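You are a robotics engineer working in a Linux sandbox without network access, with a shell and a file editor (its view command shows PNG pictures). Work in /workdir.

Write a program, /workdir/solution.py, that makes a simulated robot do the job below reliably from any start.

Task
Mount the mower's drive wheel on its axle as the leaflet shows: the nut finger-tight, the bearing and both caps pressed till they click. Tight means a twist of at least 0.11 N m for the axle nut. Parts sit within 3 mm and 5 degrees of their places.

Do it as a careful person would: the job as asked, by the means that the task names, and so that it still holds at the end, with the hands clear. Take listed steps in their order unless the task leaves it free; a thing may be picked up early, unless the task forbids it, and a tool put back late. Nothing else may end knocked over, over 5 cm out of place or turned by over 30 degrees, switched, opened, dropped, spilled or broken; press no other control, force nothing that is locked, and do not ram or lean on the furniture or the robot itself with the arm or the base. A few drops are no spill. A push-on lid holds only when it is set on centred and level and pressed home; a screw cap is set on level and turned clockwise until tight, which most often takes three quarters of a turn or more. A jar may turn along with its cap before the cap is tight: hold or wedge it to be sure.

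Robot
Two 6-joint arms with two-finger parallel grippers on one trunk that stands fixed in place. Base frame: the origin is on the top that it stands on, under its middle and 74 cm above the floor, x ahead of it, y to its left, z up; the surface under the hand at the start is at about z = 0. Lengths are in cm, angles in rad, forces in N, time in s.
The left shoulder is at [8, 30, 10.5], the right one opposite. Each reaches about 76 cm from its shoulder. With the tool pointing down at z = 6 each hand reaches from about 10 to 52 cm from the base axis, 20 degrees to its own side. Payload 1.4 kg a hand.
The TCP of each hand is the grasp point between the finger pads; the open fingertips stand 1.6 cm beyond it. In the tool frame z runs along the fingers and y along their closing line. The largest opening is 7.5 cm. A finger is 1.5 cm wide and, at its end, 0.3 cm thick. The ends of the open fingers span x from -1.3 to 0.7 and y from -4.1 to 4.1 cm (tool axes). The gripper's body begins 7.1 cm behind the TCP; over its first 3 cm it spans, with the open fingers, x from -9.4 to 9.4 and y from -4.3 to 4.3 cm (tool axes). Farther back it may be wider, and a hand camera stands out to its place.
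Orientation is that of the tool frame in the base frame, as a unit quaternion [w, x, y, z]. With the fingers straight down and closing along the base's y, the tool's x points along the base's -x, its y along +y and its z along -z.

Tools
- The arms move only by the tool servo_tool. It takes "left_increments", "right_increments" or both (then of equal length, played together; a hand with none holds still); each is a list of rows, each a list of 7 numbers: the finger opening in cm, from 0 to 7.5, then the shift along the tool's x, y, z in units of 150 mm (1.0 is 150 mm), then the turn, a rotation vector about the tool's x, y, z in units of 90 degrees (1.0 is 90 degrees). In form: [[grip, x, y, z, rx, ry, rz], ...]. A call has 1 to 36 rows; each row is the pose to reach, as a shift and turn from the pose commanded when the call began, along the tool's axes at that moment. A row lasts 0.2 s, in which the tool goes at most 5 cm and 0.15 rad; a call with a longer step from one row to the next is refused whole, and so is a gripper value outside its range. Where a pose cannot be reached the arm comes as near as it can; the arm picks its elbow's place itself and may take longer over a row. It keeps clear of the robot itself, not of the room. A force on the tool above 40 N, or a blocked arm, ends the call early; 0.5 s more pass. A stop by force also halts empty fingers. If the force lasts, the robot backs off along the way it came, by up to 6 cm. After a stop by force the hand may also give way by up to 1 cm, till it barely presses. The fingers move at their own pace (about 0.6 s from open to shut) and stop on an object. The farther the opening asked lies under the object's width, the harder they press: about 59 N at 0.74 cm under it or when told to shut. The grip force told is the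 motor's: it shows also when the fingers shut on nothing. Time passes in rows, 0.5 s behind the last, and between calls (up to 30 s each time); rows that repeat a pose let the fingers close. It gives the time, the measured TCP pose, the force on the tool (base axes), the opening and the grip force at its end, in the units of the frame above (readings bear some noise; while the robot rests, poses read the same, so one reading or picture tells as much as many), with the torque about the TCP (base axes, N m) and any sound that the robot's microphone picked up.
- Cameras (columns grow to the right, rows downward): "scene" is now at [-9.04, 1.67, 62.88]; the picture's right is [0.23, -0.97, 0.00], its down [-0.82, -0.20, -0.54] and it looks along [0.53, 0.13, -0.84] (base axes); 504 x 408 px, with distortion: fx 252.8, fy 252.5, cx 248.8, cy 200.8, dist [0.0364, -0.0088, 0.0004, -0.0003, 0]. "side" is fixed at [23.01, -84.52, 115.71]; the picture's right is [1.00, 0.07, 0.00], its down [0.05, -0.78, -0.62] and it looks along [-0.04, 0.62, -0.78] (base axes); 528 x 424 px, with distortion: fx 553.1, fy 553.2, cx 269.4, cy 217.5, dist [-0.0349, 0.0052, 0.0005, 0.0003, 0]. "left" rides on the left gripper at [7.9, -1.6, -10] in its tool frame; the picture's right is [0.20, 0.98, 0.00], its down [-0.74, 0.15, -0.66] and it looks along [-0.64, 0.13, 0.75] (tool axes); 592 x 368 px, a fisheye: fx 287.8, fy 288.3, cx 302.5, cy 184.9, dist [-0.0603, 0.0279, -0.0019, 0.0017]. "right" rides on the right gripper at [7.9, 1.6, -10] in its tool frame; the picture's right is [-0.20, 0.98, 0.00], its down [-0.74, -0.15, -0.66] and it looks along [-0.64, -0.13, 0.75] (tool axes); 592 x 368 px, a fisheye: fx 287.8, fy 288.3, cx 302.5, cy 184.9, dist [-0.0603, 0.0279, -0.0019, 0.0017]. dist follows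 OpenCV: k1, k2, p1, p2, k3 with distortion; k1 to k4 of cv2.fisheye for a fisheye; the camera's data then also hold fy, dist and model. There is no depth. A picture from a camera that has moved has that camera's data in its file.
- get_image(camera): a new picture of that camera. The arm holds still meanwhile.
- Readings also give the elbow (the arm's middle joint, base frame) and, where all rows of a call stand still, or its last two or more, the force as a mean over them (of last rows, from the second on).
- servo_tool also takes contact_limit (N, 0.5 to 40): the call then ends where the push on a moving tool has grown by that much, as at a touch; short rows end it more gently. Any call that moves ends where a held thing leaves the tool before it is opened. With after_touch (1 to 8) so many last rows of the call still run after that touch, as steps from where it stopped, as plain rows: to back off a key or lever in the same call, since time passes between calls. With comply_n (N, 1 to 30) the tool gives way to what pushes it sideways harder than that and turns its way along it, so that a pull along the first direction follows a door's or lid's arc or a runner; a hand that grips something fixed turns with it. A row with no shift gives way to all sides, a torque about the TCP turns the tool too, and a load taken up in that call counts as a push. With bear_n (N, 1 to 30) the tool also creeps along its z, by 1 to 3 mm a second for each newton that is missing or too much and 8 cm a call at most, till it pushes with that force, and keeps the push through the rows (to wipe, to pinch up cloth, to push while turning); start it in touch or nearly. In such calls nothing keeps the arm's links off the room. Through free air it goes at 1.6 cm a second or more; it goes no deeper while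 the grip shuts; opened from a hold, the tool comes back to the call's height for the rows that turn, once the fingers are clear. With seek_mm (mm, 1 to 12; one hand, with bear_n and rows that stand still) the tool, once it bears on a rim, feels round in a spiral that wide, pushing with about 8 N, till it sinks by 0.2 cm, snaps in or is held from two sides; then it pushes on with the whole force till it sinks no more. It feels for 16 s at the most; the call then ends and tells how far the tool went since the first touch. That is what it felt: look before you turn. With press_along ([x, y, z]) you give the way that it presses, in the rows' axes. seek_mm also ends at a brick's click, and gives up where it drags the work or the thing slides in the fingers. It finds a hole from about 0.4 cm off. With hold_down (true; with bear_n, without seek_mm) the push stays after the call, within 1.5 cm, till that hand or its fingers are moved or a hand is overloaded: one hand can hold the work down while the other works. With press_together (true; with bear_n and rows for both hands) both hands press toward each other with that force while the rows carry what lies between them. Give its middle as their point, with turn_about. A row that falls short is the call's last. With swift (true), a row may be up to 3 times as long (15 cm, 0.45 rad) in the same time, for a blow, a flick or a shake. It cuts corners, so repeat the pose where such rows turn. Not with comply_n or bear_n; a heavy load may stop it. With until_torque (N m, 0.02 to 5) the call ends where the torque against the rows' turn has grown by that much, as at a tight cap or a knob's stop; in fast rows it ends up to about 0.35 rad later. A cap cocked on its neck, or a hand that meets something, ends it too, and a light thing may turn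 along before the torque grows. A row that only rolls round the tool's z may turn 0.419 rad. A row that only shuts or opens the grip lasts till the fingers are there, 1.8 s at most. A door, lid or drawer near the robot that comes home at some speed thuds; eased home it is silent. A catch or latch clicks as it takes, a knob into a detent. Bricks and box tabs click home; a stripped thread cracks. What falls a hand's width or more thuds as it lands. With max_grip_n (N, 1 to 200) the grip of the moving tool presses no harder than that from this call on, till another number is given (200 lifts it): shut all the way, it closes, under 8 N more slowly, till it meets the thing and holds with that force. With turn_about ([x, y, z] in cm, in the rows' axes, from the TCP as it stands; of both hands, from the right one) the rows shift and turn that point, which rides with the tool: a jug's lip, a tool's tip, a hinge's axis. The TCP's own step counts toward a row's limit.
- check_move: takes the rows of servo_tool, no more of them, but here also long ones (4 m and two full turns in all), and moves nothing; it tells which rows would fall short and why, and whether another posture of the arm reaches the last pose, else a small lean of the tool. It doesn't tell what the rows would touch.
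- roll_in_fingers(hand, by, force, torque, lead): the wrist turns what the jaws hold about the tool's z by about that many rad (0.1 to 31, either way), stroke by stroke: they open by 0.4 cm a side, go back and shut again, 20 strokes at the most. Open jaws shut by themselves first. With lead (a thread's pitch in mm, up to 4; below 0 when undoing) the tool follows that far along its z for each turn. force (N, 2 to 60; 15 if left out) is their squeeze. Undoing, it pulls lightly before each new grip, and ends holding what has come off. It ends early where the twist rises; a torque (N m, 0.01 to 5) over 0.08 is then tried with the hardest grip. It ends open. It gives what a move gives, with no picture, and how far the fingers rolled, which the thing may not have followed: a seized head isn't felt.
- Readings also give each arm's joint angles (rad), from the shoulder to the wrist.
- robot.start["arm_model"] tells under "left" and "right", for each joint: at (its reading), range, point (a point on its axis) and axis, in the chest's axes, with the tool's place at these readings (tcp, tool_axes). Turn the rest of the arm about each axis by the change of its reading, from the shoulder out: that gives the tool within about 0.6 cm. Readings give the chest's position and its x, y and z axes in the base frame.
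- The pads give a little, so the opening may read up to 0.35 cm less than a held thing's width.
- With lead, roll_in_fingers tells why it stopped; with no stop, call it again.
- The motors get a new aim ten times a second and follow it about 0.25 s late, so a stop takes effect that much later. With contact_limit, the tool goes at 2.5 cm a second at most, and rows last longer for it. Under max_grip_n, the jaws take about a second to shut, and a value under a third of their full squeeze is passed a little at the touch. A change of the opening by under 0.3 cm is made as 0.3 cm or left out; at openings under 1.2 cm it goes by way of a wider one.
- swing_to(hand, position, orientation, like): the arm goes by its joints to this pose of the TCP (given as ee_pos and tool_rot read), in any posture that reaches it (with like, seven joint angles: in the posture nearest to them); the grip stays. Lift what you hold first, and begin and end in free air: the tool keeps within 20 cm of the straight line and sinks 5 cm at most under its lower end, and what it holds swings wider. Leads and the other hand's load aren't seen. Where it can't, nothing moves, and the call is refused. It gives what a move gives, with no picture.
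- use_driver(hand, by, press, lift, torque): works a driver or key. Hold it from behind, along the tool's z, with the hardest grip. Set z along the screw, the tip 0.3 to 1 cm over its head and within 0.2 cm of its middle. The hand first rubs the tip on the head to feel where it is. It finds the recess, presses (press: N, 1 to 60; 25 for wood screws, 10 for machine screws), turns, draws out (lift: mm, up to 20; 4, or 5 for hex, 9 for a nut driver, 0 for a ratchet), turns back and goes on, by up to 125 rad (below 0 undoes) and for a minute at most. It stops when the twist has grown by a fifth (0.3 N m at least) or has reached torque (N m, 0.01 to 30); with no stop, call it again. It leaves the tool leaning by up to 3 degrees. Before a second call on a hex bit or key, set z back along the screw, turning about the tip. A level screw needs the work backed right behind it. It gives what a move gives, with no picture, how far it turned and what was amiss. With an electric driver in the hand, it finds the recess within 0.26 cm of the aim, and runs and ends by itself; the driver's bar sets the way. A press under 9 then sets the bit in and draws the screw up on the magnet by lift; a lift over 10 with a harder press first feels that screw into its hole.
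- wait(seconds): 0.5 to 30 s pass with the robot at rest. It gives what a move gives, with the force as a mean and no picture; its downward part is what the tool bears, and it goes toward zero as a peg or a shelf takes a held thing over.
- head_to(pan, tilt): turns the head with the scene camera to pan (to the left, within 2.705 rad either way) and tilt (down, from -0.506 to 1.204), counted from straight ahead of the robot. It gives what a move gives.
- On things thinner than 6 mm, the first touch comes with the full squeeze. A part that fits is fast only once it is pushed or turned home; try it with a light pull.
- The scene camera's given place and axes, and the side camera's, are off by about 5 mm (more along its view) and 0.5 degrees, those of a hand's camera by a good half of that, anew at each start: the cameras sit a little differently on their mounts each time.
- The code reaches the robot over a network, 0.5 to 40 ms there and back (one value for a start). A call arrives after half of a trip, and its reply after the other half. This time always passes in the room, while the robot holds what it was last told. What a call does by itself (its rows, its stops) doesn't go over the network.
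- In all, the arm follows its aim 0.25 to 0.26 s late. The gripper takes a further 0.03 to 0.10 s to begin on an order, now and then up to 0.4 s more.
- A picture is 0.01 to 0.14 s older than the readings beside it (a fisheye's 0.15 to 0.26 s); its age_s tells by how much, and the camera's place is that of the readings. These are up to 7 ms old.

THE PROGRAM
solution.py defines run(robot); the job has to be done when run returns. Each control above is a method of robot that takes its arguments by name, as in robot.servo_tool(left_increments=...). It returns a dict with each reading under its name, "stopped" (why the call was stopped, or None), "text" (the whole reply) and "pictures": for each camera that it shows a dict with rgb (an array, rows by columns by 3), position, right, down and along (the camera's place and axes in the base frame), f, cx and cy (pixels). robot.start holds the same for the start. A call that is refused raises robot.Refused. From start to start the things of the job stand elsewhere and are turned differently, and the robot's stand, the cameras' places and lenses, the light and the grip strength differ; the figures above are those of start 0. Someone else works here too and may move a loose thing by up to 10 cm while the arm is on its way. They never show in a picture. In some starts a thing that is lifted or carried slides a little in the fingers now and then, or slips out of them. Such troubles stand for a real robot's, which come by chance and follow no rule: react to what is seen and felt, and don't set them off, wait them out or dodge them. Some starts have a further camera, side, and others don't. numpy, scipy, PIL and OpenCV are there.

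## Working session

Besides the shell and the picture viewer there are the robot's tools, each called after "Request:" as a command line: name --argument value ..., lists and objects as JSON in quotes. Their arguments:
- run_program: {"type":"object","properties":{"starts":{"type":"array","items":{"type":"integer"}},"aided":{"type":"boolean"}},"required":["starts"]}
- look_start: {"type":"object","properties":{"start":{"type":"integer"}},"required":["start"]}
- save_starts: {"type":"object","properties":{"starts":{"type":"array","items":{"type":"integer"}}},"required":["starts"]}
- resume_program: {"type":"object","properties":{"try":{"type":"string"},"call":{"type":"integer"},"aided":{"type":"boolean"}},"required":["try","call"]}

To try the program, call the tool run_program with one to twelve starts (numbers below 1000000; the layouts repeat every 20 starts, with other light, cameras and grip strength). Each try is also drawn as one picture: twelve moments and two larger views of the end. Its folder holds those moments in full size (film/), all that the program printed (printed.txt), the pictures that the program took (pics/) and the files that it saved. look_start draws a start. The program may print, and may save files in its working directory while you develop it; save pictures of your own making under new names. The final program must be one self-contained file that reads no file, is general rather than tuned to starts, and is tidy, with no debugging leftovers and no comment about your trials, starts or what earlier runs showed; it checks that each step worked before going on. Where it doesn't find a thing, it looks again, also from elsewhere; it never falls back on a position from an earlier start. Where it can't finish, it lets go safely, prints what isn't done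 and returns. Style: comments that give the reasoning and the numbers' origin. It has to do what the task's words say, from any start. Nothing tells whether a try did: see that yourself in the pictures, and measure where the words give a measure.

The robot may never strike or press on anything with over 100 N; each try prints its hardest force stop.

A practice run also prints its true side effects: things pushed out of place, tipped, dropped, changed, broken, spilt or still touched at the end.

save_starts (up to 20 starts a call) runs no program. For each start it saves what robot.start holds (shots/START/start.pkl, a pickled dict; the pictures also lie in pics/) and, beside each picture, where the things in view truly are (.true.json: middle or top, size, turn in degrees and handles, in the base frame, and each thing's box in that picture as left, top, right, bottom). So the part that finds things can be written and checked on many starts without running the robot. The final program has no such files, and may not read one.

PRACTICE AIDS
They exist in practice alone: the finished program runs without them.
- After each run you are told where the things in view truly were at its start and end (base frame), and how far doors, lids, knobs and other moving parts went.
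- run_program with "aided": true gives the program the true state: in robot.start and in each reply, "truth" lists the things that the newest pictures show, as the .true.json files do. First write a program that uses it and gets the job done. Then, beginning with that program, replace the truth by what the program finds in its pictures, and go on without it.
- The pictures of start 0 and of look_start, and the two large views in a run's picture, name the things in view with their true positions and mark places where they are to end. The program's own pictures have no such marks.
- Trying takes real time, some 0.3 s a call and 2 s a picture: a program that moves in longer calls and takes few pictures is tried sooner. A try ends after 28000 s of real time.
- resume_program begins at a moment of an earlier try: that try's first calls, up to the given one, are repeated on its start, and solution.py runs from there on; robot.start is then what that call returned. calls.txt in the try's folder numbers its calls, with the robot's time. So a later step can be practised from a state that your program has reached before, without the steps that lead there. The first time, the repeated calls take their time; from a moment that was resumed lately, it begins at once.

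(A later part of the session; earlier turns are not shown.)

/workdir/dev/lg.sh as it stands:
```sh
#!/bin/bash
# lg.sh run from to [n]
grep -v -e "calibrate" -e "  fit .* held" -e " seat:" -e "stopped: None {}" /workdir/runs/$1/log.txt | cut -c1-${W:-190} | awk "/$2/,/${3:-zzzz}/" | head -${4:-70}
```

Request:
run_program --starts '[8,28,48,3,6,0,12,14,15,16,17,19]' --aided true

```text
start 8: the program ran to its end; ended at 1153 s after 586 calls; force stops 0; side effects: none; picture: runs/042_start8/film.png
truly, at the start (base frame, cm): dust shield middle [33.5, -13.2, 0.8], turned 166.0 degrees; pinion gear middle [54.6, -5.5, 0.7], turned 16.0 degrees; drive wheel middle [34.6, 37.3, 2.2], turned 56.0 degrees; pinion cap middle [25.1, -33.0, 0.5], turned 144.0 degrees; wheel bearing middle [33.7, -1.4, 0.6], turned 179.0 degrees; axle nut middle [45.6, 2.5, 0.6], turned -28.0 degrees; hub cap middle [47.2, -37.8, 1.5], turned -122.0 degrees; carburetor middle [40.7, -49.5, 2.6], turned -102.0 degrees; wheel leaflet middle [63.5, 21.0, 13.3], turned -93.0 degrees; insulator block middle [30.7, -49.3, 0.7], turned -82.0 degrees; hank of rope middle [69.0, -33.0, 4.4], turned -84.0 degrees; carburetor gasket middle [37.0, -60.0, 1.5], turned -90.0 degrees; spacer plate middle [43.5, -60.0, 1.6], turned -90.0 degrees; gasket stand middle [37.0, -60.0, 0.7], turned -90.0 degrees; port gasket middle [30.5, -60.0, 1.5], turned -90.0 degrees; paint can middle [66.0, 64.0, 7.9], turned -70.0 degrees
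truly, at the end (base frame, cm): dust shield middle [31.5, 16.0, 3.1], turned -90.0 degrees; drive wheel middle [31.5, 16.0, 4.9], turned 18.0 degrees; pinion cap middle [36.5, 16.0, 4.5], turned -97.0 degrees; wheel bearing middle [31.5, 16.0, 6.7], turned -132.0 degrees; hub cap middle [31.5, 16.0, 7.6], turned 47.0 degrees; insulator block middle [30.7, -49.3, 0.7], turned -82.0 degrees; port gasket middle [30.5, -60.0, 1.5], turned -90.0 degrees; carburetor gasket middle [37.0, -60.0, 1.5], turned -90.0 degrees; gasket stand middle [37.0, -60.0, 0.7], turned -90.0 degrees; carburetor middle [40.7, -49.5, 2.6], turned -102.0 degrees; spacer plate middle [43.5, -60.0, 1.6], turned -90.0 degrees
Trouble: injected drop
Trouble: the left arm was stopped: stopped in row 8 (left hand): the held thing left the tool; the commanded pose is now the measured one
Trouble: the left arm was stopped: stopped in row 4 (left hand): the held thing left the tool; the commanded pose is now the measured one
The drive wheel is mounted.

start 28: the program ran to its end; ended at 1055 s after 547 calls; force stops 0; side effects: none; picture: runs/042_start28/film.png
truly, at the start (base frame, cm): dust shield middle [33.5, -13.2, 0.8], turned 166.0 degrees; pinion gear middle [54.6, -5.5, 0.7], turned 16.0 degrees; drive wheel middle [34.6, 37.3, 2.2], turned 56.0 degrees; pinion cap middle [25.1, -33.0, 0.5], turned 144.0 degrees; wheel bearing middle [33.7, -1.4, 0.6], turned 179.0 degrees; axle nut middle [45.6, 2.5, 0.6], turned -28.0 degrees; hub cap middle [47.2, -37.8, 1.5], turned -122.0 degrees; carburetor middle [40.7, -49.5, 2.6], turned -102.0 degrees; wheel leaflet middle [63.5, 21.0, 13.3], turned -93.0 degrees; insulator block middle [30.7, -49.3, 0.7], turned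 -82.0 degrees; hank of rope middle [69.0, -33.0, 4.4], turned -84.0 degrees; carburetor gasket middle [37.0, -60.0, 1.5], turned -90.0 degrees; spacer plate middle [43.5, -60.0, 1.6], turned -90.0 degrees; gasket stand middle [37.0, -60.0, 0.7], turned -90.0 degrees; port gasket middle [30.5, -60.0, 1.5], turned -90.0 degrees; paint can middle [66.0, 64.0, 7.9], turned -70.0 degrees
truly, at the end (base frame, cm): dust shield middle [31.5, 16.0, 3.1], turned -90.0 degrees; drive wheel middle [31.5, 16.0, 4.9], turned 15.0 degrees; pinion cap middle [36.5, 16.0, 4.5], turned -96.0 degrees; wheel bearing middle [31.5, 16.0, 6.7], turned -141.0 degrees; axle nut middle [31.5, 16.0, 8.0], turned 171.0 degrees; hub cap middle [31.5, 16.0, 7.6], turned -22.0 degrees; insulator block middle [30.7, -49.3, 0.7], turned -82.0 degrees; port gasket middle [30.5, -60.0, 1.5], turned -90.0 degrees; carburetor gasket middle [37.0, -60.0, 1.5], turned -90.0 degrees; gasket stand middle [37.0, -60.0, 0.7], turned -90.0 degrees; carburetor middle [40.7, -49.5, 2.6], turned -102.0 degrees; spacer plate middle [43.5, -60.0, 1.6], turned -90.0 degrees
Trouble: injected drop
The drive wheel is mounted.

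start 48: the program ran to its end; ended at 852 s after 543 calls; force stops 0; side effects: none; picture: runs/042_start48/film.png
truly, at the start (base frame, cm): dust shield middle [33.5, -13.2, 0.8], turned 166.0 degrees; pinion gear middle [54.6, -5.5, 0.7], turned 16.0 degrees; drive wheel middle [34.6, 37.3, 2.2], turned 56.0 degrees; pinion cap middle [25.1, -33.0, 0.5], turned 144.0 degrees; wheel bearing middle [33.7, -1.4, 0.6], turned 179.0 degrees; axle nut middle [45.6, 2.5, 0.6], turned -28.0 degrees; hub cap middle [47.2, -37.8, 1.5], turned -122.0 degrees; carburetor middle [40.7, -49.5, 2.6], turned -102.0 degrees; wheel leaflet middle [63.5, 21.0, 13.3], turned -93.0 degrees; insulator block middle [30.7, -49.3, 0.7], turned -82.0 degrees; hank of rope middle [69.0, -33.0, 4.4], turned -84.0 degrees; carburetor gasket middle [37.0, -60.0, 1.5], turned -90.0 degrees; spacer plate middle [43.5, -60.0, 1.6], turned -90.0 degrees; gasket stand middle [37.0, -60.0, 0.7], turned -90.0 degrees; port gasket middle [30.5, -60.0, 1.5], turned -90.0 degrees; paint can middle [66.0, 64.0, 7.9], turned -70.0 degrees
truly, at the end (base frame, cm): dust shield middle [31.5, 16.1, 3.1], turned -90.0 degrees; pinion gear middle [36.5, 16.0, 3.3], turned 50.0 degrees; drive wheel middle [31.5, 16.0, 4.9], turned 9.0 degrees; pinion cap middle [36.5, 16.0, 4.5], turned -125.0 degrees; wheel bearing middle [31.5, 16.0, 6.8], turned -49.0 degrees; axle nut middle [45.6, 2.5, 0.6], turned -28.0 degrees; hub cap middle [47.2, -37.8, 1.5], turned -122.0 degrees; insulator block middle [30.7, -49.3, 0.7], turned -82.0 degrees; port gasket middle [30.5, -60.0, 1.5], turned -90.0 degrees; carburetor gasket middle [37.0, -60.0, 1.5], turned -90.0 degrees; gasket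 stand middle [37.0, -60.0, 0.7], turned -90.0 degrees; carburetor middle [40.7, -49.5, 2.6], turned -102.0 degrees; spacer plate middle [43.5, -60.0, 1.6], turned -90.0 degrees
Trouble: injected drop
Trouble: the wheel bearing does not slide on
Trouble: the wheel bearing does not slide on
Trouble: the wheel bearing does not slide on
Trouble: the wheel bearing does not slide on
Trouble: the wheel bearing does not slide on
Trouble: the wheel bearing does not slide on
Trouble: the wheel bearing does not slide on
Trouble: the wheel bearing does not click
Trouble: the wheel bearing does not click
Stopped: no attempt with the wheel bearing worked
Not mounted: wheel bearing, axle nut, hub cap

start 3: the program ran to its end; ended at 1098 s after 569 calls; force stops 0; side effects: none; picture: runs/042_start3/film.png
truly, at the start (base frame, cm): dust shield middle [35.9, -6.4, 0.8], turned 139.0 degrees; pinion gear middle [20.0, -0.7, 0.7], turned 26.0 degrees; drive wheel middle [37.2, 36.6, 2.2], turned 100.0 degrees; pinion cap middle [25.2, 10.6, 0.5], turned 125.0 degrees; wheel bearing middle [27.0, -22.4, 0.6], turned -172.0 degrees; axle nut middle [26.3, -36.9, 0.6], turned 123.0 degrees; hub cap middle [37.4, -27.9, 1.5], turned 105.0 degrees; carburetor middle [40.7, -49.5, 2.6], turned -102.0 degrees; insulator block middle [30.7, -49.3, 0.7], turned -82.0 degrees; hank of rope middle [69.0, -33.0, 4.4], turned -84.0 degrees; wheel leaflet middle [64.4, 10.0, 13.3], turned -95.0 degrees; carburetor gasket middle [37.0, -60.0, 1.5], turned -90.0 degrees; spacer plate middle [43.5, -60.0, 1.6], turned -90.0 degrees; gasket stand middle [37.0, -60.0, 0.7], turned -90.0 degrees; port gasket middle [30.5, -60.0, 1.5], turned -90.0 degrees; paint can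 middle [66.0, 64.0, 7.9], turned -70.0 degrees
truly, at the end (base frame, cm): dust shield middle [31.5, 16.0, 3.1], turned -89.0 degrees; pinion gear middle [36.5, 16.0, 3.3], turned 65.0 degrees; drive wheel middle [31.5, 16.0, 4.9], turned 49.0 degrees; pinion cap middle [36.5, 16.0, 4.5], turned 148.0 degrees; wheel bearing middle [31.5, 16.0, 6.7], turned -31.0 degrees; axle nut middle [31.5, 16.0, 8.0], turned 49.0 degrees; hub cap middle [31.5, 16.0, 7.6], turned -116.0 degrees; insulator block middle [30.7, -49.3, 0.7], turned -82.0 degrees; port gasket middle [30.5, -60.0, 1.5], turned -90.0 degrees; carburetor gasket middle [37.0, -60.0, 1.5], turned -90.0 degrees; gasket stand middle [37.0, -60.0, 0.7], turned -90.0 degrees; carburetor middle [40.7, -49.5, 2.6], turned -102.0 degrees; spacer plate middle [43.5, -60.0, 1.6], turned -90.0 degrees
Trouble: injected drop
Trouble: the axle nut has not caught its thread
Trouble: the hub cap is not where it was seen
The drive wheel is mounted.

start 6: the program ran to its end; ended at 944 s after 491 calls; force stops 0; side effects: none; picture: runs/042_start6/film.png
truly, at the start (base frame, cm): dust shield middle [41.5, -11.1, 0.8], turned -157.0 degrees; pinion gear middle [47.4, 11.3, 0.7], turned -16.0 degrees; drive wheel middle [30.3, 38.0, 2.2], turned -166.0 degrees; pinion cap middle [49.5, 18.4, 0.5], turned -132.0 degrees; wheel bearing middle [28.2, -31.2, 0.6], turned -169.0 degrees; axle nut middle [20.1, -1.3, 0.6], turned -131.0 degrees; hub cap middle [48.8, -28.6, 1.5], turned -95.0 degrees; carburetor middle [40.7, -49.5, 2.6], turned -102.0 degrees; insulator block middle [30.7, -49.3, 0.7], turned -82.0 degrees; hank of rope middle [69.0, -33.0, 4.4], turned -84.0 degrees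; wheel leaflet middle [66.3, 10.2, 13.3], turned -91.0 degrees; carburetor gasket middle [37.0, -60.0, 1.5], turned -90.0 degrees; spacer plate middle [43.5, -60.0, 1.6], turned -90.0 degrees; gasket stand middle [37.0, -60.0, 0.7], turned -90.0 degrees; port gasket middle [30.5, -60.0, 1.5], turned -90.0 degrees; paint can middle [66.0, 64.0, 7.9], turned -70.0 degrees
truly, at the end (base frame, cm): dust shield middle [31.5, 16.0, 3.1], turned -90.0 degrees; pinion gear middle [36.5, 16.0, 3.3], turned -18.0 degrees; drive wheel middle [31.5, 16.0, 4.9], turned 151.0 degrees; pinion cap middle [36.5, 16.0, 4.5], turned -142.0 degrees; wheel bearing middle [31.5, 16.0, 6.7], turned -28.0 degrees; axle nut middle [31.5, 16.0, 8.0], turned -63.0 degrees; hub cap middle [31.5, 16.0, 7.6], turned 45.0 degrees; insulator block middle [30.7, -49.3, 0.7], turned -82.0 degrees; port gasket middle [30.5, -60.0, 1.5], turned -90.0 degrees; carburetor gasket middle [37.0, -60.0, 1.5], turned -90.0 degrees; gasket stand middle [37.0, -60.0, 0.7], turned -90.0 degrees; carburetor middle [40.7, -49.5, 2.6], turned -102.0 degrees; spacer plate middle [43.5, -60.0, 1.6], turned -90.0 degrees
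Trouble: injected drop
The drive wheel is mounted.

start 0: the program ran to its end; ended at 965 s after 504 calls; force stops 0; side effects: none; picture: runs/042_start0/film.png
truly, at the start (base frame, cm): dust shield middle [43.4, -21.3, 0.8], turned -85.0 degrees; pinion gear middle [36.3, 16.4, 0.7], turned 13.0 degrees; drive wheel middle [29.0, 44.9, 2.2], turned -28.0 degrees; pinion cap middle [28.9, -14.9, 0.5], turned 43.0 degrees; wheel bearing middle [42.4, 3.8, 0.6], turned 32.0 degrees; axle nut middle [30.4, -35.9, 0.6], turned 153.0 degrees; hub cap middle [11.6, -3.9, 1.5], turned 25.0 degrees; wheel leaflet middle [57.9, 20.5, 13.3], turned -84.0 degrees; carburetor middle [35.7, -49.5, 2.6], turned -102.0 degrees; hank of rope middle [64.0, -33.0, 4.4], turned -84.0 degrees; insulator block middle [25.7, -49.3, 0.7], turned -82.0 degrees; spacer plate middle [38.5, -60.0, 1.6], turned -90.0 degrees; carburetor gasket middle [32.0, -60.0, 1.5], turned -90.0 degrees; gasket stand middle [32.0, -60.0, 0.7], turned -90.0 degrees; port gasket middle [25.5, -60.0, 1.5], turned -90.0 degrees; paint can middle [61.0, 64.0, 7.9], turned -70.0 degrees
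truly, at the end (base frame, cm): dust shield middle [26.5, 16.0, 3.1], turned -90.0 degrees; pinion gear middle [31.5, 16.0, 3.3], turned -8.0 degrees; drive wheel middle [26.5, 16.0, 4.9], turned -97.0 degrees; pinion cap middle [31.5, 16.0, 4.5], turned 92.0 degrees; wheel bearing middle [26.5, 16.0, 6.7], turned 12.0 degrees; axle nut middle [26.5, 16.0, 8.0], turned 37.0 degrees; hub cap middle [26.5, 16.0, 7.6], turned 55.0 degrees; insulator block middle [25.7, -49.3, 0.7], turned -82.0 degrees; port gasket middle [25.5, -60.0, 1.5], turned -90.0 degrees; carburetor gasket middle [32.0, -60.0, 1.5], turned -90.0 degrees; gasket stand middle [32.0, -60.0, 0.7], turned -90.0 degrees; carburetor middle [35.7, -49.5, 2.6], turned -102.0 degrees; spacer plate middle [38.5, -60.0, 1.6], turned -90.0 degrees
Trouble: injected drop
The drive wheel is mounted.

start 12: the program ran to its end; ended at 850 s after 519 calls; force stops 0; side effects: none; picture: runs/042_start12/film.png
truly, at the start (base frame, cm): dust shield middle [33.1, -43.4, 0.8], turned 94.0 degrees; pinion gear middle [36.2, -28.5, 0.7], turned 23.0 degrees; drive wheel middle [22.4, 5.1, 2.2], turned -124.0 degrees; pinion cap middle [20.0, -28.1, 0.5], turned 73.0 degrees; wheel bearing middle [25.1, -24.9, 0.6], turned -153.0 degrees; axle nut middle [15.7, -60.9, 0.6], turned -33.0 degrees; hub cap middle [57.1, -54.0, 1.5], turned -47.0 degrees; paint can middle [66.0, 34.0, 7.9], turned -70.0 degrees; wheel leaflet middle [57.6, -3.9, 13.3], turned -71.0 degrees
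truly, at the end (base frame, cm): dust shield middle [31.5, -14.0, 3.1], turned -90.0 degrees; pinion gear middle [36.5, -14.0, 3.3], turned 130.0 degrees; drive wheel middle [31.5, -14.0, 4.9], turned -148.0 degrees; pinion cap middle [36.5, -14.0, 4.5], turned 105.0 degrees; wheel bearing middle [31.5, -14.0, 6.8], turned -120.0 degrees; axle nut middle [15.7, -60.9, 0.6], turned -33.0 degrees; hub cap middle [57.1, -54.0, 1.5], turned -47.0 degrees; insulator block middle [30.7, -79.3, 0.7], turned -82.0 degrees; paint can middle [66.0, 34.0, 7.9], turned -70.0 degrees; carburetor middle [40.7, -79.5, 2.6], turned -102.0 degrees
Trouble: the pinion cap is not where it was seen
Trouble: the right arm was stopped: stopped in row 8 (right hand): the held thing left the tool; the commanded pose is now the measured one
Trouble: injected drop
Trouble: the wheel bearing does not slide on
Trouble: the wheel bearing does not slide on
Trouble: the wheel bearing does not click
Trouble: the wheel bearing does not click
Trouble: the wheel bearing does not click
Trouble: the wheel bearing does not click
Trouble: the wheel bearing does not click
Trouble: the wheel bearing does not click
Trouble: the wheel bearing does not click
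Stopped: no attempt with the wheel bearing worked
Not mounted: wheel bearing, axle nut, hub cap

start 14: the program ran to its end; ended at 1202 s after 630 calls; force stops 0; side effects: none; picture: runs/042_start14/film.png
truly, at the start (base frame, cm): dust shield middle [53.5, -22.0, 0.8], turned -170.0 degrees; pinion gear middle [58.8, -1.7, 0.7], turned 79.0 degrees; drive wheel middle [38.7, 54.1, 2.2], turned -130.0 degrees; pinion cap middle [27.1, -0.3, 0.5], turned -2.0 degrees; wheel bearing middle [49.7, 4.7, 0.6], turned -133.0 degrees; axle nut middle [42.1, -7.7, 0.6], turned -148.0 degrees; hub cap middle [37.7, -29.5, 1.5], turned -163.0 degrees; carburetor middle [40.7, -49.5, 2.6], turned -102.0 degrees; wheel leaflet middle [64.2, 24.0, 13.3], turned -90.0 degrees; insulator block middle [30.7, -49.3, 0.7], turned -82.0 degrees; hank of rope middle [69.0, -33.0, 4.4], turned -84.0 degrees; carburetor gasket middle [37.0, -60.0, 1.5], turned -90.0 degrees; spacer plate middle [43.5, -60.0, 1.6], turned -90.0 degrees; gasket stand middle [37.0, -60.0, 0.7], turned -90.0 degrees; port gasket middle [30.5, -60.0, 1.5], turned -90.0 degrees; paint can middle [66.0, 64.0, 7.9], turned -70.0 degrees
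truly, at the end (base frame, cm): dust shield middle [31.5, 16.0, 3.1], turned -90.0 degrees; pinion gear middle [36.5, 16.0, 3.3], turned 119.0 degrees; drive wheel middle [31.5, 16.0, 4.9], turned 160.0 degrees; pinion cap middle [36.5, 16.0, 4.5], turned 58.0 degrees; wheel bearing middle [31.5, 16.0, 6.7], turned -116.0 degrees; axle nut middle [31.5, 16.0, 8.0], turned 48.0 degrees; hub cap middle [31.5, 16.0, 7.6], turned -71.0 degrees; insulator block middle [30.7, -49.3, 0.7], turned -82.0 degrees; port gasket middle [30.5, -60.0, 1.5], turned -90.0 degrees; carburetor gasket middle [37.0, -60.0, 1.5], turned -90.0 degrees; gasket stand middle [37.0, -60.0, 0.7], turned -90.0 degrees; carburetor middle [40.7, -49.5, 2.6], turned -102.0 degrees; spacer plate middle [43.5, -60.0, 1.6], turned -90.0 degrees
Trouble: the dust shield is not where it was seen
Trouble: injected drop
Trouble: injected drop
The drive wheel is mounted.

start 15: the program ran to its end; ended at 2215 s after 1119 calls; force stops 2, the hardest at 40 N; side effects: ca spacer was pushed out of place; picture: runs/042_start15/film.png
truly, at the start (base frame, cm): dust shield middle [42.4, -3.5, 0.8], turned -8.0 degrees; pinion gear middle [35.4, 9.0, 0.7], turned 148.0 degrees; drive wheel middle [24.6, 52.2, 2.2], turned -22.0 degrees; pinion cap middle [26.1, 21.0, 0.5], turned 63.0 degrees; wheel bearing middle [47.9, -21.3, 0.6], turned -58.0 degrees; axle nut middle [22.5, -9.4, 0.6], turned -39.0 degrees; hub cap middle [26.0, 7.6, 1.5], turned 155.0 degrees; carburetor middle [40.7, -39.5, 2.6], turned -102.0 degrees; insulator block middle [30.7, -39.3, 0.7], turned -82.0 degrees; carburetor gasket middle [37.0, -50.0, 1.5], turned -90.0 degrees; spacer plate middle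 [43.5, -50.0, 1.6], turned -90.0 degrees; gasket stand middle [37.0, -50.0, 0.7], turned -90.0 degrees; port gasket middle [30.5, -50.0, 1.5], turned -90.0 degrees; wheel leaflet middle [65.9, 25.0, 13.3], turned -90.0 degrees; hank of rope middle [69.0, -23.0, 4.4], turned -84.0 degrees
truly, at the end (base frame, cm): dust shield middle [31.5, 26.0, 3.1], turned -91.0 degrees; pinion gear middle [36.5, 26.0, 3.3], turned -133.0 degrees; drive wheel middle [31.5, 26.0, 4.9], turned -92.0 degrees; pinion cap middle [36.5, 26.0, 4.5], turned 96.0 degrees; wheel bearing middle [31.5, 26.0, 6.7], turned 51.0 degrees; axle nut middle [34.3, 22.8, 6.1], turned 40.0 degrees; hub cap middle [26.0, 7.6, 1.5], turned 155.0 degrees; port gasket middle [29.4, -51.2, 1.5], turned -87.0 degrees; insulator block middle [30.7, -39.3, 0.7], turned -82.0 degrees; carburetor gasket middle [35.9, -50.9, 1.5], turned -87.0 degrees; gasket stand middle [35.7, -51.1, 0.7], turned -86.0 degrees; spacer plate middle [41.8, -52.2, 1.6], turned -128.0 degrees; carburetor middle [40.7, -39.5, 2.6], turned -102.0 degrees; air cleaner base middle [30.5, -87.0, 0.6], turned -86.0 degrees
Trouble: the dust shield stops 2.0 cm over its seat
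Trouble: the dust shield stops 2.1 cm over its seat
Trouble: injected drop
Trouble: the axle nut is not gripped: the opening is 1.91 cm
Trouble: injected drop
Trouble: the fallen axle nut is not gripped: the opening is 0.0 cm
Trouble: the axle nut does not stand upright yet
Trouble: the axle nut does not stand upright yet
Trouble: the right arm was stopped: stopped in row 2 (right hand): the force on the tool passed its limit at 40 N (the readings are from after the stop); the commanded pose is now the measured one
Trouble: the fallen axle nut lies out of reach
Trouble: the right arm fell short of [ 22.4 -18.5  16. ]
Trouble: the right arm was stopped: stopped in row 2 (right hand): the force on the tool passed its limit at 40 N (the readings are from after the stop); the commanded pose is now the measured one
Stopped: no attempt with the axle nut worked
Not mounted: axle nut, hub cap

start 16: the program ran to its end; ended at 1084 s after 542 calls; force stops 0; side effects: none; picture: runs/042_start16/film.png
truly, at the start (base frame, cm): dust shield middle [39.1, -5.2, 0.8], turned -120.0 degrees; pinion gear middle [35.7, -21.8, 0.7], turned -75.0 degrees; drive wheel middle [30.9, 46.9, 2.2], turned 114.0 degrees; pinion cap middle [21.3, -19.3, 0.5], turned -153.0 degrees; wheel bearing middle [15.4, -19.1, 0.6], turned 173.0 degrees; axle nut middle [48.3, 20.0, 0.6], turned 135.0 degrees; hub cap middle [11.9, 2.6, 1.5], turned -56.0 degrees; carburetor middle [40.7, -39.5, 2.6], turned -102.0 degrees; insulator block middle [30.7, -39.3, 0.7], turned -82.0 degrees; wheel leaflet middle [62.7, 35.4, 13.3], turned -90.0 degrees; carburetor gasket middle [37.0, -50.0, 1.5], turned -90.0 degrees; spacer plate middle [43.5, -50.0, 1.6], turned -90.0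 degrees; gasket stand middle [37.0, -50.0, 0.7], turned -90.0 degrees; port gasket middle [30.5, -50.0, 1.5], turned -90.0 degrees; hank of rope middle [69.0, -23.0, 4.4], turned -84.0 degrees
truly, at the end (base frame, cm): dust shield middle [31.5, 26.0, 3.1], turned -88.0 degrees; pinion gear middle [36.5, 26.0, 3.3], turned 36.0 degrees; drive wheel middle [31.5, 26.0, 4.9], turned 63.0 degrees; pinion cap middle [36.5, 26.0, 4.5], turned 49.0 degrees; wheel bearing middle [31.5, 26.0, 6.7], turned -162.0 degrees; axle nut middle [31.5, 26.0, 8.0], turned 130.0 degrees; hub cap middle [31.5, 26.0, 7.6], turned 24.0 degrees; port gasket middle [30.5, -50.0, 1.5], turned -90.0 degrees; insulator block middle [30.7, -39.3, 0.7], turned -82.0 degrees; carburetor gasket middle [37.0, -50.0, 1.5], turned -90.0 degrees; gasket stand middle [37.0, -50.0, 0.7], turned -90.0 degrees; carburetor middle [40.7, -39.5, 2.6], turned -102.0 degrees; spacer plate middle [43.5, -50.0, 1.6], turned -90.0 degrees
Trouble: injected drop
Trouble: injected drop
The drive wheel is mounted.

start 17: the program ran to its end; ended at 2091 s after 949 calls; force stops 1, the hardest at 52 N; side effects: ca gasket was pushed out of place; ca spacer was pushed out of place; picture: runs/042_start17/film.png
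truly, at the start (base frame, cm): dust shield middle [29.4, -4.9, 0.8], turned 79.0 degrees; pinion gear middle [19.9, -19.2, 0.7], turned 142.0 degrees; drive wheel middle [29.1, 49.4, 2.2], turned -80.0 degrees; pinion cap middle [40.4, -18.1, 0.5], turned 10.0 degrees; wheel bearing middle [41.9, 12.5, 0.6], turned -81.0 degrees; axle nut middle [13.9, -19.4, 0.6], turned -114.0 degrees; hub cap middle [6.5, 8.4, 1.5], turned -158.0 degrees; hank of rope middle [59.0, -33.0, 4.4], turned -84.0 degrees; wheel leaflet middle [55.9, 15.0, 13.3], turned -90.0 degrees; carburetor middle [30.7, -49.5, 2.6], turned -102.0 degrees; insulator block middle [20.7, -49.3, 0.7], turned -82.0 degrees; spacer plate middle [33.5, -60.0, 1.6], turned -90.0 degrees; carburetor gasket middle [27.0, -60.0, 1.5], turned -90.0 degrees; gasket stand middle [27.0, -60.0, 0.7], turned -90.0 degrees; paint can middle [56.0, 64.0, 7.9], turned -70.0 degrees
truly, at the end (base frame, cm): dust shield middle [21.5, 16.1, 3.1], turned -92.0 degrees; pinion gear middle [26.5, 16.0, 3.3], turned -158.0 degrees; drive wheel middle [21.5, 16.0, 4.9], turned 136.0 degrees; pinion cap middle [26.5, 16.0, 4.5], turned 118.0 degrees; wheel bearing middle [23.4, 17.9, 7.0], turned -121.0 degrees; axle nut middle [13.9, -19.4, 0.6], turned -114.0 degrees; hub cap middle [36.0, 32.3, 1.5], turned -38.0 degrees; insulator block middle [20.7, -49.3, 0.7], turned -82.0 degrees; port gasket middle [20.8, -60.2, 1.5], turned -90.0 degrees; gasket stand middle [27.2, -60.2, 0.7], turned -90.0 degrees; carburetor middle [31.5, -50.6, 2.6], turned -106.0 degrees; spacer plate middle [32.8, -61.5, 1.6], turned -58.0 degrees
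Trouble: the pinion cap is not where it was seen
Trouble: injected drop
Trouble: injected drop
Trouble: something keeps the right hand from [ 30.2 -47.7   5.2]
Trouble: something keeps the right hand from [ 30.4 -47.8   5. ]
Trouble: the fallen wheel bearing lies out of reach
Trouble: something keeps the right hand from [ 31.6 -47.6   5.1]
Trouble: something keeps the right hand from [ 31.4 -57.5   1.8]
Trouble: the right arm was stopped: stopped in row 2 (right hand): the force on the tool passed its limit at 52 N (the readings are from after the stop); the commanded pose is now the measured one
Trouble: something keeps the right hand from [ 29.3 -61.3   2.4]
Trouble: something keeps the right hand from [ 31.1 -50.6   5. ]
Stopped: no attempt with the wheel bearing worked
Not mounted: wheel bearing, axle nut, hub cap

start 19: the program ran to its end; ended at 1051 s after 523 calls; force stops 0; side effects: none; picture: runs/042_start19/film.png
truly, at the start (base frame, cm): dust shield middle [31.2, -10.9, 0.8], turned -60.0 degrees; pinion gear middle [17.4, 0.5, 0.7], turned 73.0 degrees; drive wheel middle [26.4, 45.4, 2.2], turned 130.0 degrees; pinion cap middle [32.9, 4.7, 0.5], turned 175.0 degrees; wheel bearing middle [0.9, -9.8, 0.6], turned 141.0 degrees; axle nut middle [8.9, -5.5, 0.6], turned -29.0 degrees; hub cap middle [34.2, -29.0, 1.5], turned -150.0 degrees; wheel leaflet middle [54.7, 15.3, 13.3], turned -92.0 degrees; hank of rope middle [59.0, -33.0, 4.4], turned -84.0 degrees; carburetor middle [30.7, -49.5, 2.6], turned -102.0 degrees; insulator block middle [20.7, -49.3, 0.7], turned -82.0 degrees; spacer plate middle [33.5, -60.0, 1.6], turned -90.0 degrees; carburetor gasket middle [27.0, -60.0, 1.5], turned -90.0 degrees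; gasket stand middle [27.0, -60.0, 0.7], turned -90.0 degrees; paint can middle [56.0, 64.0, 7.9], turned -70.0 degrees
truly, at the end (base frame, cm): dust shield middle [21.5, 16.0, 3.1], turned -91.0 degrees; pinion gear middle [26.5, 16.0, 3.3], turned 63.0 degrees; drive wheel middle [21.5, 16.0, 4.9], turned 53.0 degrees; pinion cap middle [26.5, 16.0, 4.5], turned 145.0 degrees; wheel bearing middle [21.5, 16.0, 6.7], turned 109.0 degrees; axle nut middle [21.5, 16.0, 8.0], turned 148.0 degrees; hub cap middle [21.5, 16.0, 7.6], turned -39.0 degrees; insulator block middle [20.7, -49.3, 0.7], turned -82.0 degrees; port gasket middle [20.5, -60.0, 1.5], turned -90.0 degrees; carburetor gasket middle [27.0, -60.0, 1.5], turned -90.0 degrees; carburetor middle [30.7, -49.5, 2.6], turned -102.0 degrees; gasket stand middle [27.0, -60.0, 0.7], turned -90.0 degrees; spacer plate middle [33.5, -60.0, 1.6], turned -90.0 degrees
Trouble: injected drop
Trouble: injected drop
The drive wheel is mounted.
```

```bash
cd /workdir && W=200 dev/lg.sh 042_start48 "INJECT" "before_wheel_bearing" 60; grep calibrate runs/042_start48/log.txt | tail -14 | cut -c1-260
```

```text
[223 361s] INJECT DROP drive wheel [32.6 25.  16.1]
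[224 363s] TROUBLE drive wheel injected drop
[227 367s]   travel left 12 [[30.3, 15.2, 13.5]]
[229 369s]   seat moved [ 0.  0. -0.  0. -0. -0.] 3
[229 369s]   fit 72 pic 56 seated drive wheel: share 0.44 seen 0.92 [30.13 15.45  2.81  0.35  0.05 -0.66]
[229 369s]   seated [-0.11  0.32  0.08  0.27 -0.02 -0.  ]
[229 369s]   travel left 15 [[32.7, 25.0, 15.0]]
[231 374s]   travel left 15 [[32.7, 25.0, 15.0], [32.7, 25.0, 15.0], [32.7, 25.0, 15.0]]
[234 381s]   travel left 6 [[32.7, 25.0, 15.0], [32.7, 25.0, 15.0], [32.7, 25.0, 15.0]]
[236 385s] WHERE drive wheel [32.7 25.  10.6]
[236 385s] TRUTH drive wheel [33.8, 25.8, 6.3] 32.0 26 [-1.7, 14.3]
[236 385s]   candidate [32.3 24.   4.3] 59.1 [0.94 0.3  0.96]
[236 385s]   fit 73 pic 57 lying drive wheel 98: share 0.94 seen 0.99 [ 32.35  24.04   4.33 -13.58  24.6   83.14]
[236 385s]   fit 74 pic 58 lying drive wheel -19: share 0.30 seen 0.88 [ 32.61  24.11   4.65 -22.85  17.84  89.53]
[236 385s]   fit 75 pic 59 lying drive wheel 98: share 0.96 seen 0.95 [ 32.42  24.09   4.26 -13.18  24.95  84.61]
[236 385s]   fit 76 pic 57 fallen drive wheel: share 0.97 seen 0.99 [32.92 25.72 -0.05 -0.13  0.17 71.01]
[236 385s]   fit 77 pic 58 fallen drive wheel: share 0.90 seen 0.90 [32.97 25.6  -0.09  0.06 -0.11 70.86]
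[236 385s]   fit 78 pic 59 fallen drive wheel: share 0.96 seen 0.95 [32.99 25.7  -0.04 -0.07  0.09 70.56]
[237 385s] choose fallen drive wheel 10 left True lean 26
[237 385s]   travel left 27 [[32.7, 25.0, 15.5], [32.7, 26.3, 19.0], [32.7, 26.3, 15.7]]
[241 408s]   settled 1 [ 0.05  0.14  0.14 -0.19  0.48 -0.18] lag [  4.2  38.7  24.4 -21.6   2.  -11.7]
[242 408s]   fit 79 pic 60 fallen drive wheel: share 0.92 seen 0.95 [32.98 25.33 -0.   -0.21  0.26 70.7 ]
[244 412s]   settled 1 [-0.06  0.04  0.02 -0.25 -0.01 -0.16] lag [  4.1  48.2  26.2 -23.8   5.   -8. ]
[246 414s]   load moved [-0.15  0.01  0.02  0.03  0.34 -0.22] opening 4.12
[248 416s]   load moved [-0.01  0.    0.    0.    0.02 -0.06] opening 4.12
[248 416s] TRUTH drive wheel [33.7, 26.1, 9.5] 32.0 25 [1.7, 17.3]
[248 416s]   travel left 25 [[32.6, 26.2, 15.5], [29.0, 15.9, 19.0], [29.8, 15.3, 14.9]]
[250 420s]   load moved [ 0.    0.    0.    0.04  0.03 -0.  ] opening 4.12
[250 420s]   seat moved [ 0.  0.  0.  0.  0. -0.] 0
[251 422s]   lower 6.35 at [-0.02  0.49  6.97  0.73 -0.44  0.13] F [2.3, -0.3, -2.2]
[252 423s]   lower 5.90 at [ 0.01  0.21  6.22  0.4  -0.51  0.25] F [1.4, -1.8, -3.4]
[253 425s]   lower 5.55 at [ 0.02  0.13  5.7   0.26 -0.43  0.23] F [2.4, -1.4, -2.5]
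[254 425s]   load moved [-0.   -0.    0.   -0.   -0.03 -0.  ] opening 4.12
[254 425s]   seat moved [ 0.  0.  0.  0.  0. -0.] 0
[255 426s]   lower 5.25 at [ 0.06  0.08  5.23  0.08 -0.26  0.31] F [2.4, -1.7, -2.6]
[256 427s]   lower 5.00 at [-0.    0.02  5.02  0.01 -0.08  0.03] F [2.1, -1.5, -3.1]
[257 428s]   lower 4.55 at [ 0.04  0.03  4.53  0.01 -0.08  0.03] F [1.5, -1.4, -2.4]
[258 429s]   lower 3.55 at [ 0.07  0.06  3.56  0.01 -0.08  0.03] F [4.2, -1.9, -1.7]
[259 430s]   lower 3.33 at [ 0.04  0.    3.37 -0.13  0.02  0.13] F [2.8, -1.4, -1.9]
[260 432s]   lower 2.33 at [ 0.12  0.    2.47 -0.21 -0.12  0.15] F [2.0, -1.6, -2.8]
[261 434s]   lower 0.70 at [ 0.17 -0.04  1.01 -0.57 -0.11  0.14] F [0.3, -0.9, -3.6]
[262 436s]   lower -0.60 at [ 0.19 -0.07 -0.03 -1.05 -0.13  0.1 ] F [-0.1, -2.0, -1.3]
[264 439s]   travel left 4 [[30.1, 15.4, 12.0], [30.3, 15.2, 13.5], [30.3, 15.2, 13.5]]
[266 442s]   seat moved [-0.03 -0.01 -0.    0.   -0.01 -0.05] 3
[266 442s]   fit 87 pic 65 seated drive wheel: share 0.87 seen 0.93 [30.33 15.19  2.57  0.11 -0.07 -0.67]
[266 442s]   seated [ 0.09  0.06 -0.15  0.03 -0.14 -0.  ]
[266 442s] == saved before_wheel_bearing at call 266 real 602
[212 347s] calibrate left [0.6 2.3 0.7 2.1 0.7 1.8 1.1 0.7 1.  1.5 1.6 1.5] dq [ 0.01 -0.1   0.9  -0.86 -1.31 -0.45  0.51  0.78] foot [-1.03 -0.53  0.01] [ 0.05 -0.8 ] mount [-0.03  0.24 -0.26] last [33.594 36.497 -0.009 -0.035]
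[216 351s] calibrate left [2.3 0.7 2.1 0.8 1.8 1.2 0.7 1.  1.5 1.6 1.4 0.6] dq [ 0.01 -0.07  0.92 -0.88 -1.3  -0.44  0.51  0.79] foot [-1.03 -0.54  0.02] [ 0.02 -0.81] mount [-0.03  0.24 -0.26] last [33.599 36.486 -0.013 -0.048]
[236 385s] calibrate left [0.7 2.  0.8 1.8 1.1 0.7 1.  1.5 1.6 1.5 0.8 1. ] dq [ 0.03 -0.1   0.92 -0.87 -1.28 -0.43  0.51  0.79] foot [-1.03 -0.54  0.02] [ 0.04 -0.78] mount [-0.02  0.24 -0.26] last [32.927 25.736  1.24  -0.061]
[236 385s] calibrate left [2.  0.8 1.7 1.2 0.7 1.  1.5 1.5 1.5 0.7 1.8 1.7] dq [ 0.05 -0.22  1.02 -0.87 -1.27 -0.39  0.55  0.78] foot [-0.98 -0.55  0.01] [ 0.03 -0.79] mount [-0.03  0.24 -0.27] last [32.946 25.646  1.238 -0.071]
[236 385s] calibrate left [0.9 1.7 1.1 0.7 1.  1.5 1.5 1.5 0.8 1.5 2.1 1.4] dq [ 0.06 -0.21  0.99 -0.86 -1.26 -0.36  0.55  0.78] foot [-0.99 -0.55  0.  ] [ 0.03 -0.78] mount [-0.03  0.24 -0.27] last [32.964 25.668  1.236 -0.062]
[242 408s] calibrate left [2.1 1.  0.7 1.  1.5 1.6 1.9 1.2 2.6 1.6 2.6 5.2] dq [-0.03  0.01  0.73 -0.93 -1.33 -0.47  0.44  0.78] foot [-1.15 -0.48  0.04] [ 0.14 -0.7 ] mount [-0.02  0.25 -0.28] last [32.968 25.66   1.237 -0.041]
[269 447s] calibrate left [1.1 0.7 1.  1.5 1.6 1.9 1.2 2.6 1.6 2.6 5.3 1. ] dq [-0.02 -0.02  0.76 -0.94 -1.31 -0.47  0.43  0.78] foot [-1.14 -0.49  0.04] [ 0.12 -0.69] mount [-0.02  0.25 -0.28] last [32.481 -2.194 -0.001 -0.165]
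[275 454s] calibrate left [0.7 1.  1.5 1.6 1.9 1.2 2.6 1.6 2.6 5.2 1.8 1.3] dq [-0.02 -0.    0.75 -0.95 -1.3  -0.46  0.44  0.78] foot [-1.15 -0.49  0.04] [ 0.12 -0.68] mount [-0.02  0.25 -0.28] last [32.502 -2.171 -0.004 -0.098]
[332 540s] calibrate left [1.  1.5 1.6 1.9 1.2 2.6 1.6 2.6 5.2 1.8 1.3 0.4] dq [-0.02 -0.02  0.75 -0.95 -1.31 -0.47  0.43  0.78] foot [-1.15 -0.48  0.04] [ 0.13 -0.68] mount [-0.02  0.25 -0.28] last [34.45  36.034  1.401 -0.074]
[338 545s] calibrate left [1.5 1.6 2.  1.3 2.6 1.6 2.5 5.2 1.8 1.3 0.7 1. ] dq [-0.02 -0.02  0.75 -0.96 -1.31 -0.46  0.43  0.78] foot [-1.16 -0.48  0.04] [ 0.13 -0.67] mount [-0.02  0.25 -0.28] last [34.449 36.028  1.399 -0.05 ]
[394 626s] calibrate left [1.6 2.  1.3 2.5 1.6 2.5 5.2 1.8 1.3 0.7 1.  0.7] dq [-0.02 -0.03  0.75 -0.96 -1.32 -0.47  0.43  0.78] foot [-1.15 -0.48  0.05] [ 0.15 -0.67] mount [-0.02  0.25 -0.28] last [34.432 33.027  1.746 -0.116]
[400 631s] calibrate left [2.  1.3 2.5 1.6 2.5 5.2 1.8 1.3 0.7 1.  1.4 1.4] dq [-0.01 -0.02  0.68 -0.89 -1.3  -0.46  0.44  0.77] foot [-1.15 -0.48  0.02] [ 0.13 -0.66] mount [-0.03  0.25 -0.28] last [34.403 33.055  1.746 -0.094]
[458 715s] calibrate left [1.4 2.5 1.7 2.5 5.2 1.8 1.3 0.7 1.  1.4 1.4 0.6] dq [-0.01 -0.04  0.68 -0.89 -1.32 -0.46  0.43  0.77] foot [-1.15 -0.48  0.02] [ 0.15 -0.66] mount [-0.03  0.25 -0.28] last [34.326 33.119  1.746 -0.11 ]
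[464 720s] calibrate left [2.5 1.7 2.5 5.2 1.8 1.3 0.7 1.  1.4 1.5 1.4 1.2] dq [-0.02 -0.03  0.67 -0.88 -1.32 -0.46  0.44  0.77] foot [-1.15 -0.47  0.02] [ 0.15 -0.66] mount [-0.03  0.25 -0.28] last [34.32  33.077  1.745 -0.067]
```

```bash
cd /workdir && W=170 dev/lg.sh 042_start48 "before_wheel_bearing" "zzz" 400 | grep -v "lower [0-9]" | head -90
```

```text
[266 442s] == saved before_wheel_bearing at call 266 real 602
[266 442s] TRUTH wheel bearing [33.7, -1.4, 0.6] 179.0 0 [0.0, 1.2]
[267 442s] choose wheel bearing 10 left True lean 0
[267 442s]   travel left 31 [[30.3, 15.2, 13.5], [32.9, -2.2, 12.0], [33.5, -2.9, 5.8]]
[269 447s]   fit 88 pic 66 wheel bearing: share 0.95 seen 1.00 [32.47 -2.2  -0.21  0.03  0.12 -0.  ]
[270 447s] choose wheel bearing 10 left True lean 0
[270 447s]   travel left 7 [[32.5, -2.2, 4.3]]
[274 454s]   settled 1 [-0.06 -0.08  0.04  0.14  0.26  0.2 ] lag [ -2.8  23.9  49.  -37.6 -32.9  -1.3]
[275 454s]   fit 89 pic 67 wheel bearing: share 0.98 seen 1.00 [32.52 -2.15 -0.04  0.22  0.06 -0.05]
[278 458s]   settled 2 [ 0.01  0.04 -0.14 -0.16  0.06  0.22] lag [  0.9  28.8  30.5 -26.6 -30.9  -6.3]
[280 459s]   load moved [-0.02 -0.01 -0.01  0.37  0.27 -0.  ] opening 3.07
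[282 461s]   load moved [ 0.    0.02  0.01  0.38 -0.33 -0.  ] opening 3.07
[282 461s]   travel left 35 [[32.5, -2.2, 12.0], [30.2, 15.1, 12.7], [30.2, 15.1, 12.7]]
[284 465s]   load moved [ 0.   -0.01  0.   -0.33 -0.15 -0.  ] opening 3.07
[284 465s]   seat moved [ 0.08  0.01 -0.1  -0.04 -0.18 -0.  ] 113
[286 467s]   load moved [ 0.01 -0.02 -0.03 -0.17 -0.07  0.  ] opening 3.07
[286 467s]   seat moved [ 0.09  0.02 -0.11 -0.07 -0.25 -0.  ] 110
[300 490s] TROUBLE wheel bearing the wheel bearing does not slide on
[302 493s]   travel left 8 [[30.4, 15.3, 12.6]]
[304 497s]   load moved [-0.   -0.   -0.01 -0.04  0.11 -0.  ] opening 3.07
[304 497s]   seat moved [ 0.04 -0.07 -0.14  0.03 -0.17 -0.  ] 112
[306 499s]   load moved [-0.01  0.02  0.03  0.01  0.01 -0.  ] opening 3.07
[306 499s]   seat moved [ 0.04 -0.06 -0.11  0.08 -0.09 -0.  ] 116
[320 522s] TROUBLE wheel bearing the wheel bearing does not slide on
[323 524s]   travel left 36 [[30.8, 14.9, 13.7], [32.4, 35.9, 12.0], [33.0, 36.0, 4.5]]
[325 530s]   load moved [ 0.    0.01  0.01  0.21 -0.06 -0.  ] opening 3.07
[327 534s]   lower -0.30 at [ 0.21 -0.63  1.64 -2.15 -0.66  0.28] F [0.2, -0.3, 1.5]
[329 538s] TRUTH wheel bearing [35.5, 36.9, 0.6] -101.0 0 [0.0, 1.2]
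[330 538s] choose wheel bearing 4 left True lean 0
[330 538s]   travel left 1 [[33.7, 36.1, 5.8]]
[332 540s]   fit 101 pic 75 wheel bearing: share 0.95 seen 1.00 [34.45 36.03 -0.09 -0.06  0.06 80.3 ]
[333 540s] choose wheel bearing 4 left True lean 0
[333 540s]   travel left 3 [[34.4, 36.0, 4.4]]
[337 545s]   settled 1 [0.01 0.04 0.09 0.17 0.27 0.04] lag [  7.3  43.6  26.7 -30.   17.5   1.7]
[338 545s]   fit 102 pic 76 wheel bearing: share 0.94 seen 1.00 [34.45 36.01 -0.03 -0.11  0.14 80.26]
[340 548s]   settled 1 [0.02 0.06 0.05 0.18 0.16 0.15] lag [  5.5  47.6  29.7 -32.9  15.5  -2.1]
[342 549s]   load moved [-0.01  0.05 -0.06 -0.18 -0.09 -0.  ] opening 3.07
[344 552s]   load moved [-0.    0.01  0.    0.45 -0.02 -0.  ] opening 3.07
[344 552s]   travel left 36 [[32.4, 35.6, 12.0], [29.0, 15.9, 15.5], [30.4, 15.1, 12.8]]
[346 556s]   load moved [-0.01 -0.    0.01 -0.32  0.03  0.  ] opening 3.07
[346 556s]   seat moved [ 0.05 -0.04 -0.12  0.12 -0.18  0.  ] 118
[348 558s]   load moved [ 0.01 -0.   -0.01  0.17 -0.13  0.  ] opening 3.07
[348 558s]   seat moved [ 0.05 -0.04 -0.14  0.11 -0.2  -0.  ] 107
[362 581s] TROUBLE wheel bearing the wheel bearing does not slide on
[364 584s]   travel left 2 [[30.4, 15.2, 12.8]]
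[366 585s]   load moved [ 0.01  0.01  0.01  0.03 -0.24 -0.  ] opening 3.07
[366 585s]   seat moved [ 0.06  0.03 -0.12 -0.03 -0.14 -0.  ] 115
[368 586s]   load moved [-0.    0.01  0.02  0.24 -0.14 -0.  ] opening 3.07
[368 586s]   seat moved [ 0.09  0.02 -0.1   0.05 -0.15 -0.  ] 119
[382 609s] TROUBLE wheel bearing the wheel bearing does not slide on
[385 612s]   travel left 30 [[31.1, 15.2, 14.1], [32.8, 33.0, 12.0], [33.0, 33.0, 4.7]]
[387 616s]   load moved [-0.01 -0.   -0.01  0.22  0.28 -0.  ] opening 3.07
[389 620s]   lower -0.30 at [ 0.05 -0.68  1.64 -2.52  0.47  0.14] F [-0.3, 1.1, 1.1]
[391 624s] TRUTH wheel bearing [35.4, 33.9, 0.6] -83.0 0 [0.0, 1.2]
[392 624s] choose wheel bearing 5 left True lean 0
[392 624s]   travel left 1 [[33.7, 33.2, 5.8]]
[394 626s]   fit 114 pic 84 wheel bearing: share 0.97 seen 1.00 [ 34.44  33.03  -0.14  -0.12  -0.01 100.14]
[395 626s] choose wheel bearing 5 left True lean 0
[395 626s]   travel left 3 [[34.4, 33.0, 4.3]]
[399 631s]   settled 1 [ 0.02 -0.01  0.18 -0.28  0.43  0.09] lag [  5.9  42.7  27.2 -30.3  11.6   0.5]
[400 631s]   fit 115 pic 85 wheel bearing: share 0.95 seen 1.00 [ 34.36  33.09  -0.07  -0.25   0.01 100.02]
[404 636s]   settled 3 [ 0.08 -0.    0.03  0.    0.23  0.17] lag [  5.5  47.7  13.3 -21.5  12.6  -2.3]
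[406 637s]   load moved [ 0.01  0.13 -0.04 -0.13  0.18  0.  ] opening 3.07
[408 640s]   load moved [ 0.    0.01  0.01  0.25 -0.35  0.  ] opening 3.07
[408 640s]   travel left 33 [[32.9, 32.9, 12.0], [29.1, 16.0, 15.5], [30.5, 15.1, 12.8]]
[410 644s]   load moved [ 0.    0.    0.01  0.05 -0.21 -0.  ] opening 3.07
[410 644s]   seat moved [ 0.07 -0.01 -0.11  0.03 -0.19 -0.  ] 113
[412 646s]   load moved [ 0.    0.   -0.    0.06 -0.07  0.  ] opening 3.07
[412 646s]   seat moved [ 0.04 -0.02 -0.12  0.15 -0.23 -0.  ] 117
[426 669s] TROUBLE wheel bearing the wheel bearing does not slide on
[428 672s]   travel left 3 [[30.5, 15.1, 12.8]]
[430 674s]   load moved [-0.01  0.    0.01 -0.07  0.09 -0.  ] opening 3.07
[430 674s]   seat moved [-0.   -0.1  -0.13  0.04 -0.15 -0.  ] 112
[432 675s]   load moved [ 0.01  0.   -0.01  0.1  -0.16  0.  ] opening 3.07
[432 675s]   seat moved [ 0.03 -0.1  -0.11 -0.03 -0.17 -0.  ] 111
[446 698s] TROUBLE wheel bearing the wheel bearing does not slide on
[449 701s]   travel left 31 [[31.0, 14.9, 13.9], [32.8, 33.0, 12.0], [33.2, 33.1, 4.7]]
[451 706s]   load moved [-0.01  0.01  0.01  0.33  0.09  0.  ] opening 3.07
[453 709s]   lower -0.30 at [-0.05 -0.62  1.68 -2.45  0.34  0.12] F [0.7, -1.0, 0.6]
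[455 713s] TRUTH wheel bearing [35.3, 33.9, 0.6] -82.0 0 [0.0, 1.2]
[456 713s] choose wheel bearing 5 left True lean 0
[456 713s]   travel left 1 [[33.6, 33.1, 5.8]]
[458 715s]   fit 127 pic 93 wheel bearing: share 0.97 seen 1.00 [ 34.33  33.12  -0.13  -0.08   0.06 100.12]
[459 715s] choose wheel bearing 5 left True lean 0
[459 715s]   travel left 3 [[34.3, 33.1, 4.3]]
[463 720s]   settled 1 [-0.14 -0.   -0.06 -0.02 -0.22  0.29] lag [  6.8  48.5  20.8 -26.3  14.2   3.8]
[464 720s]   fit 128 pic 94 wheel bearing: share 0.95 seen 1.00 [ 34.32  33.03  -0.04  -0.06   0.04 100.04]
[466 723s]   settled 1 [-0.04  0.02  0.02 -0.09  0.11  0.1 ] lag [  5.8  51.5  24.3 -29.5  13.3  -1.6]
[468 724s]   load moved [-0.02  0.06 -0.02 -0.19  0.27 -0.  ] opening 3.07
[470 727s]   load moved [-0.01  0.01  0.02  0.07  0.15 -0.  ] opening 3.07
```

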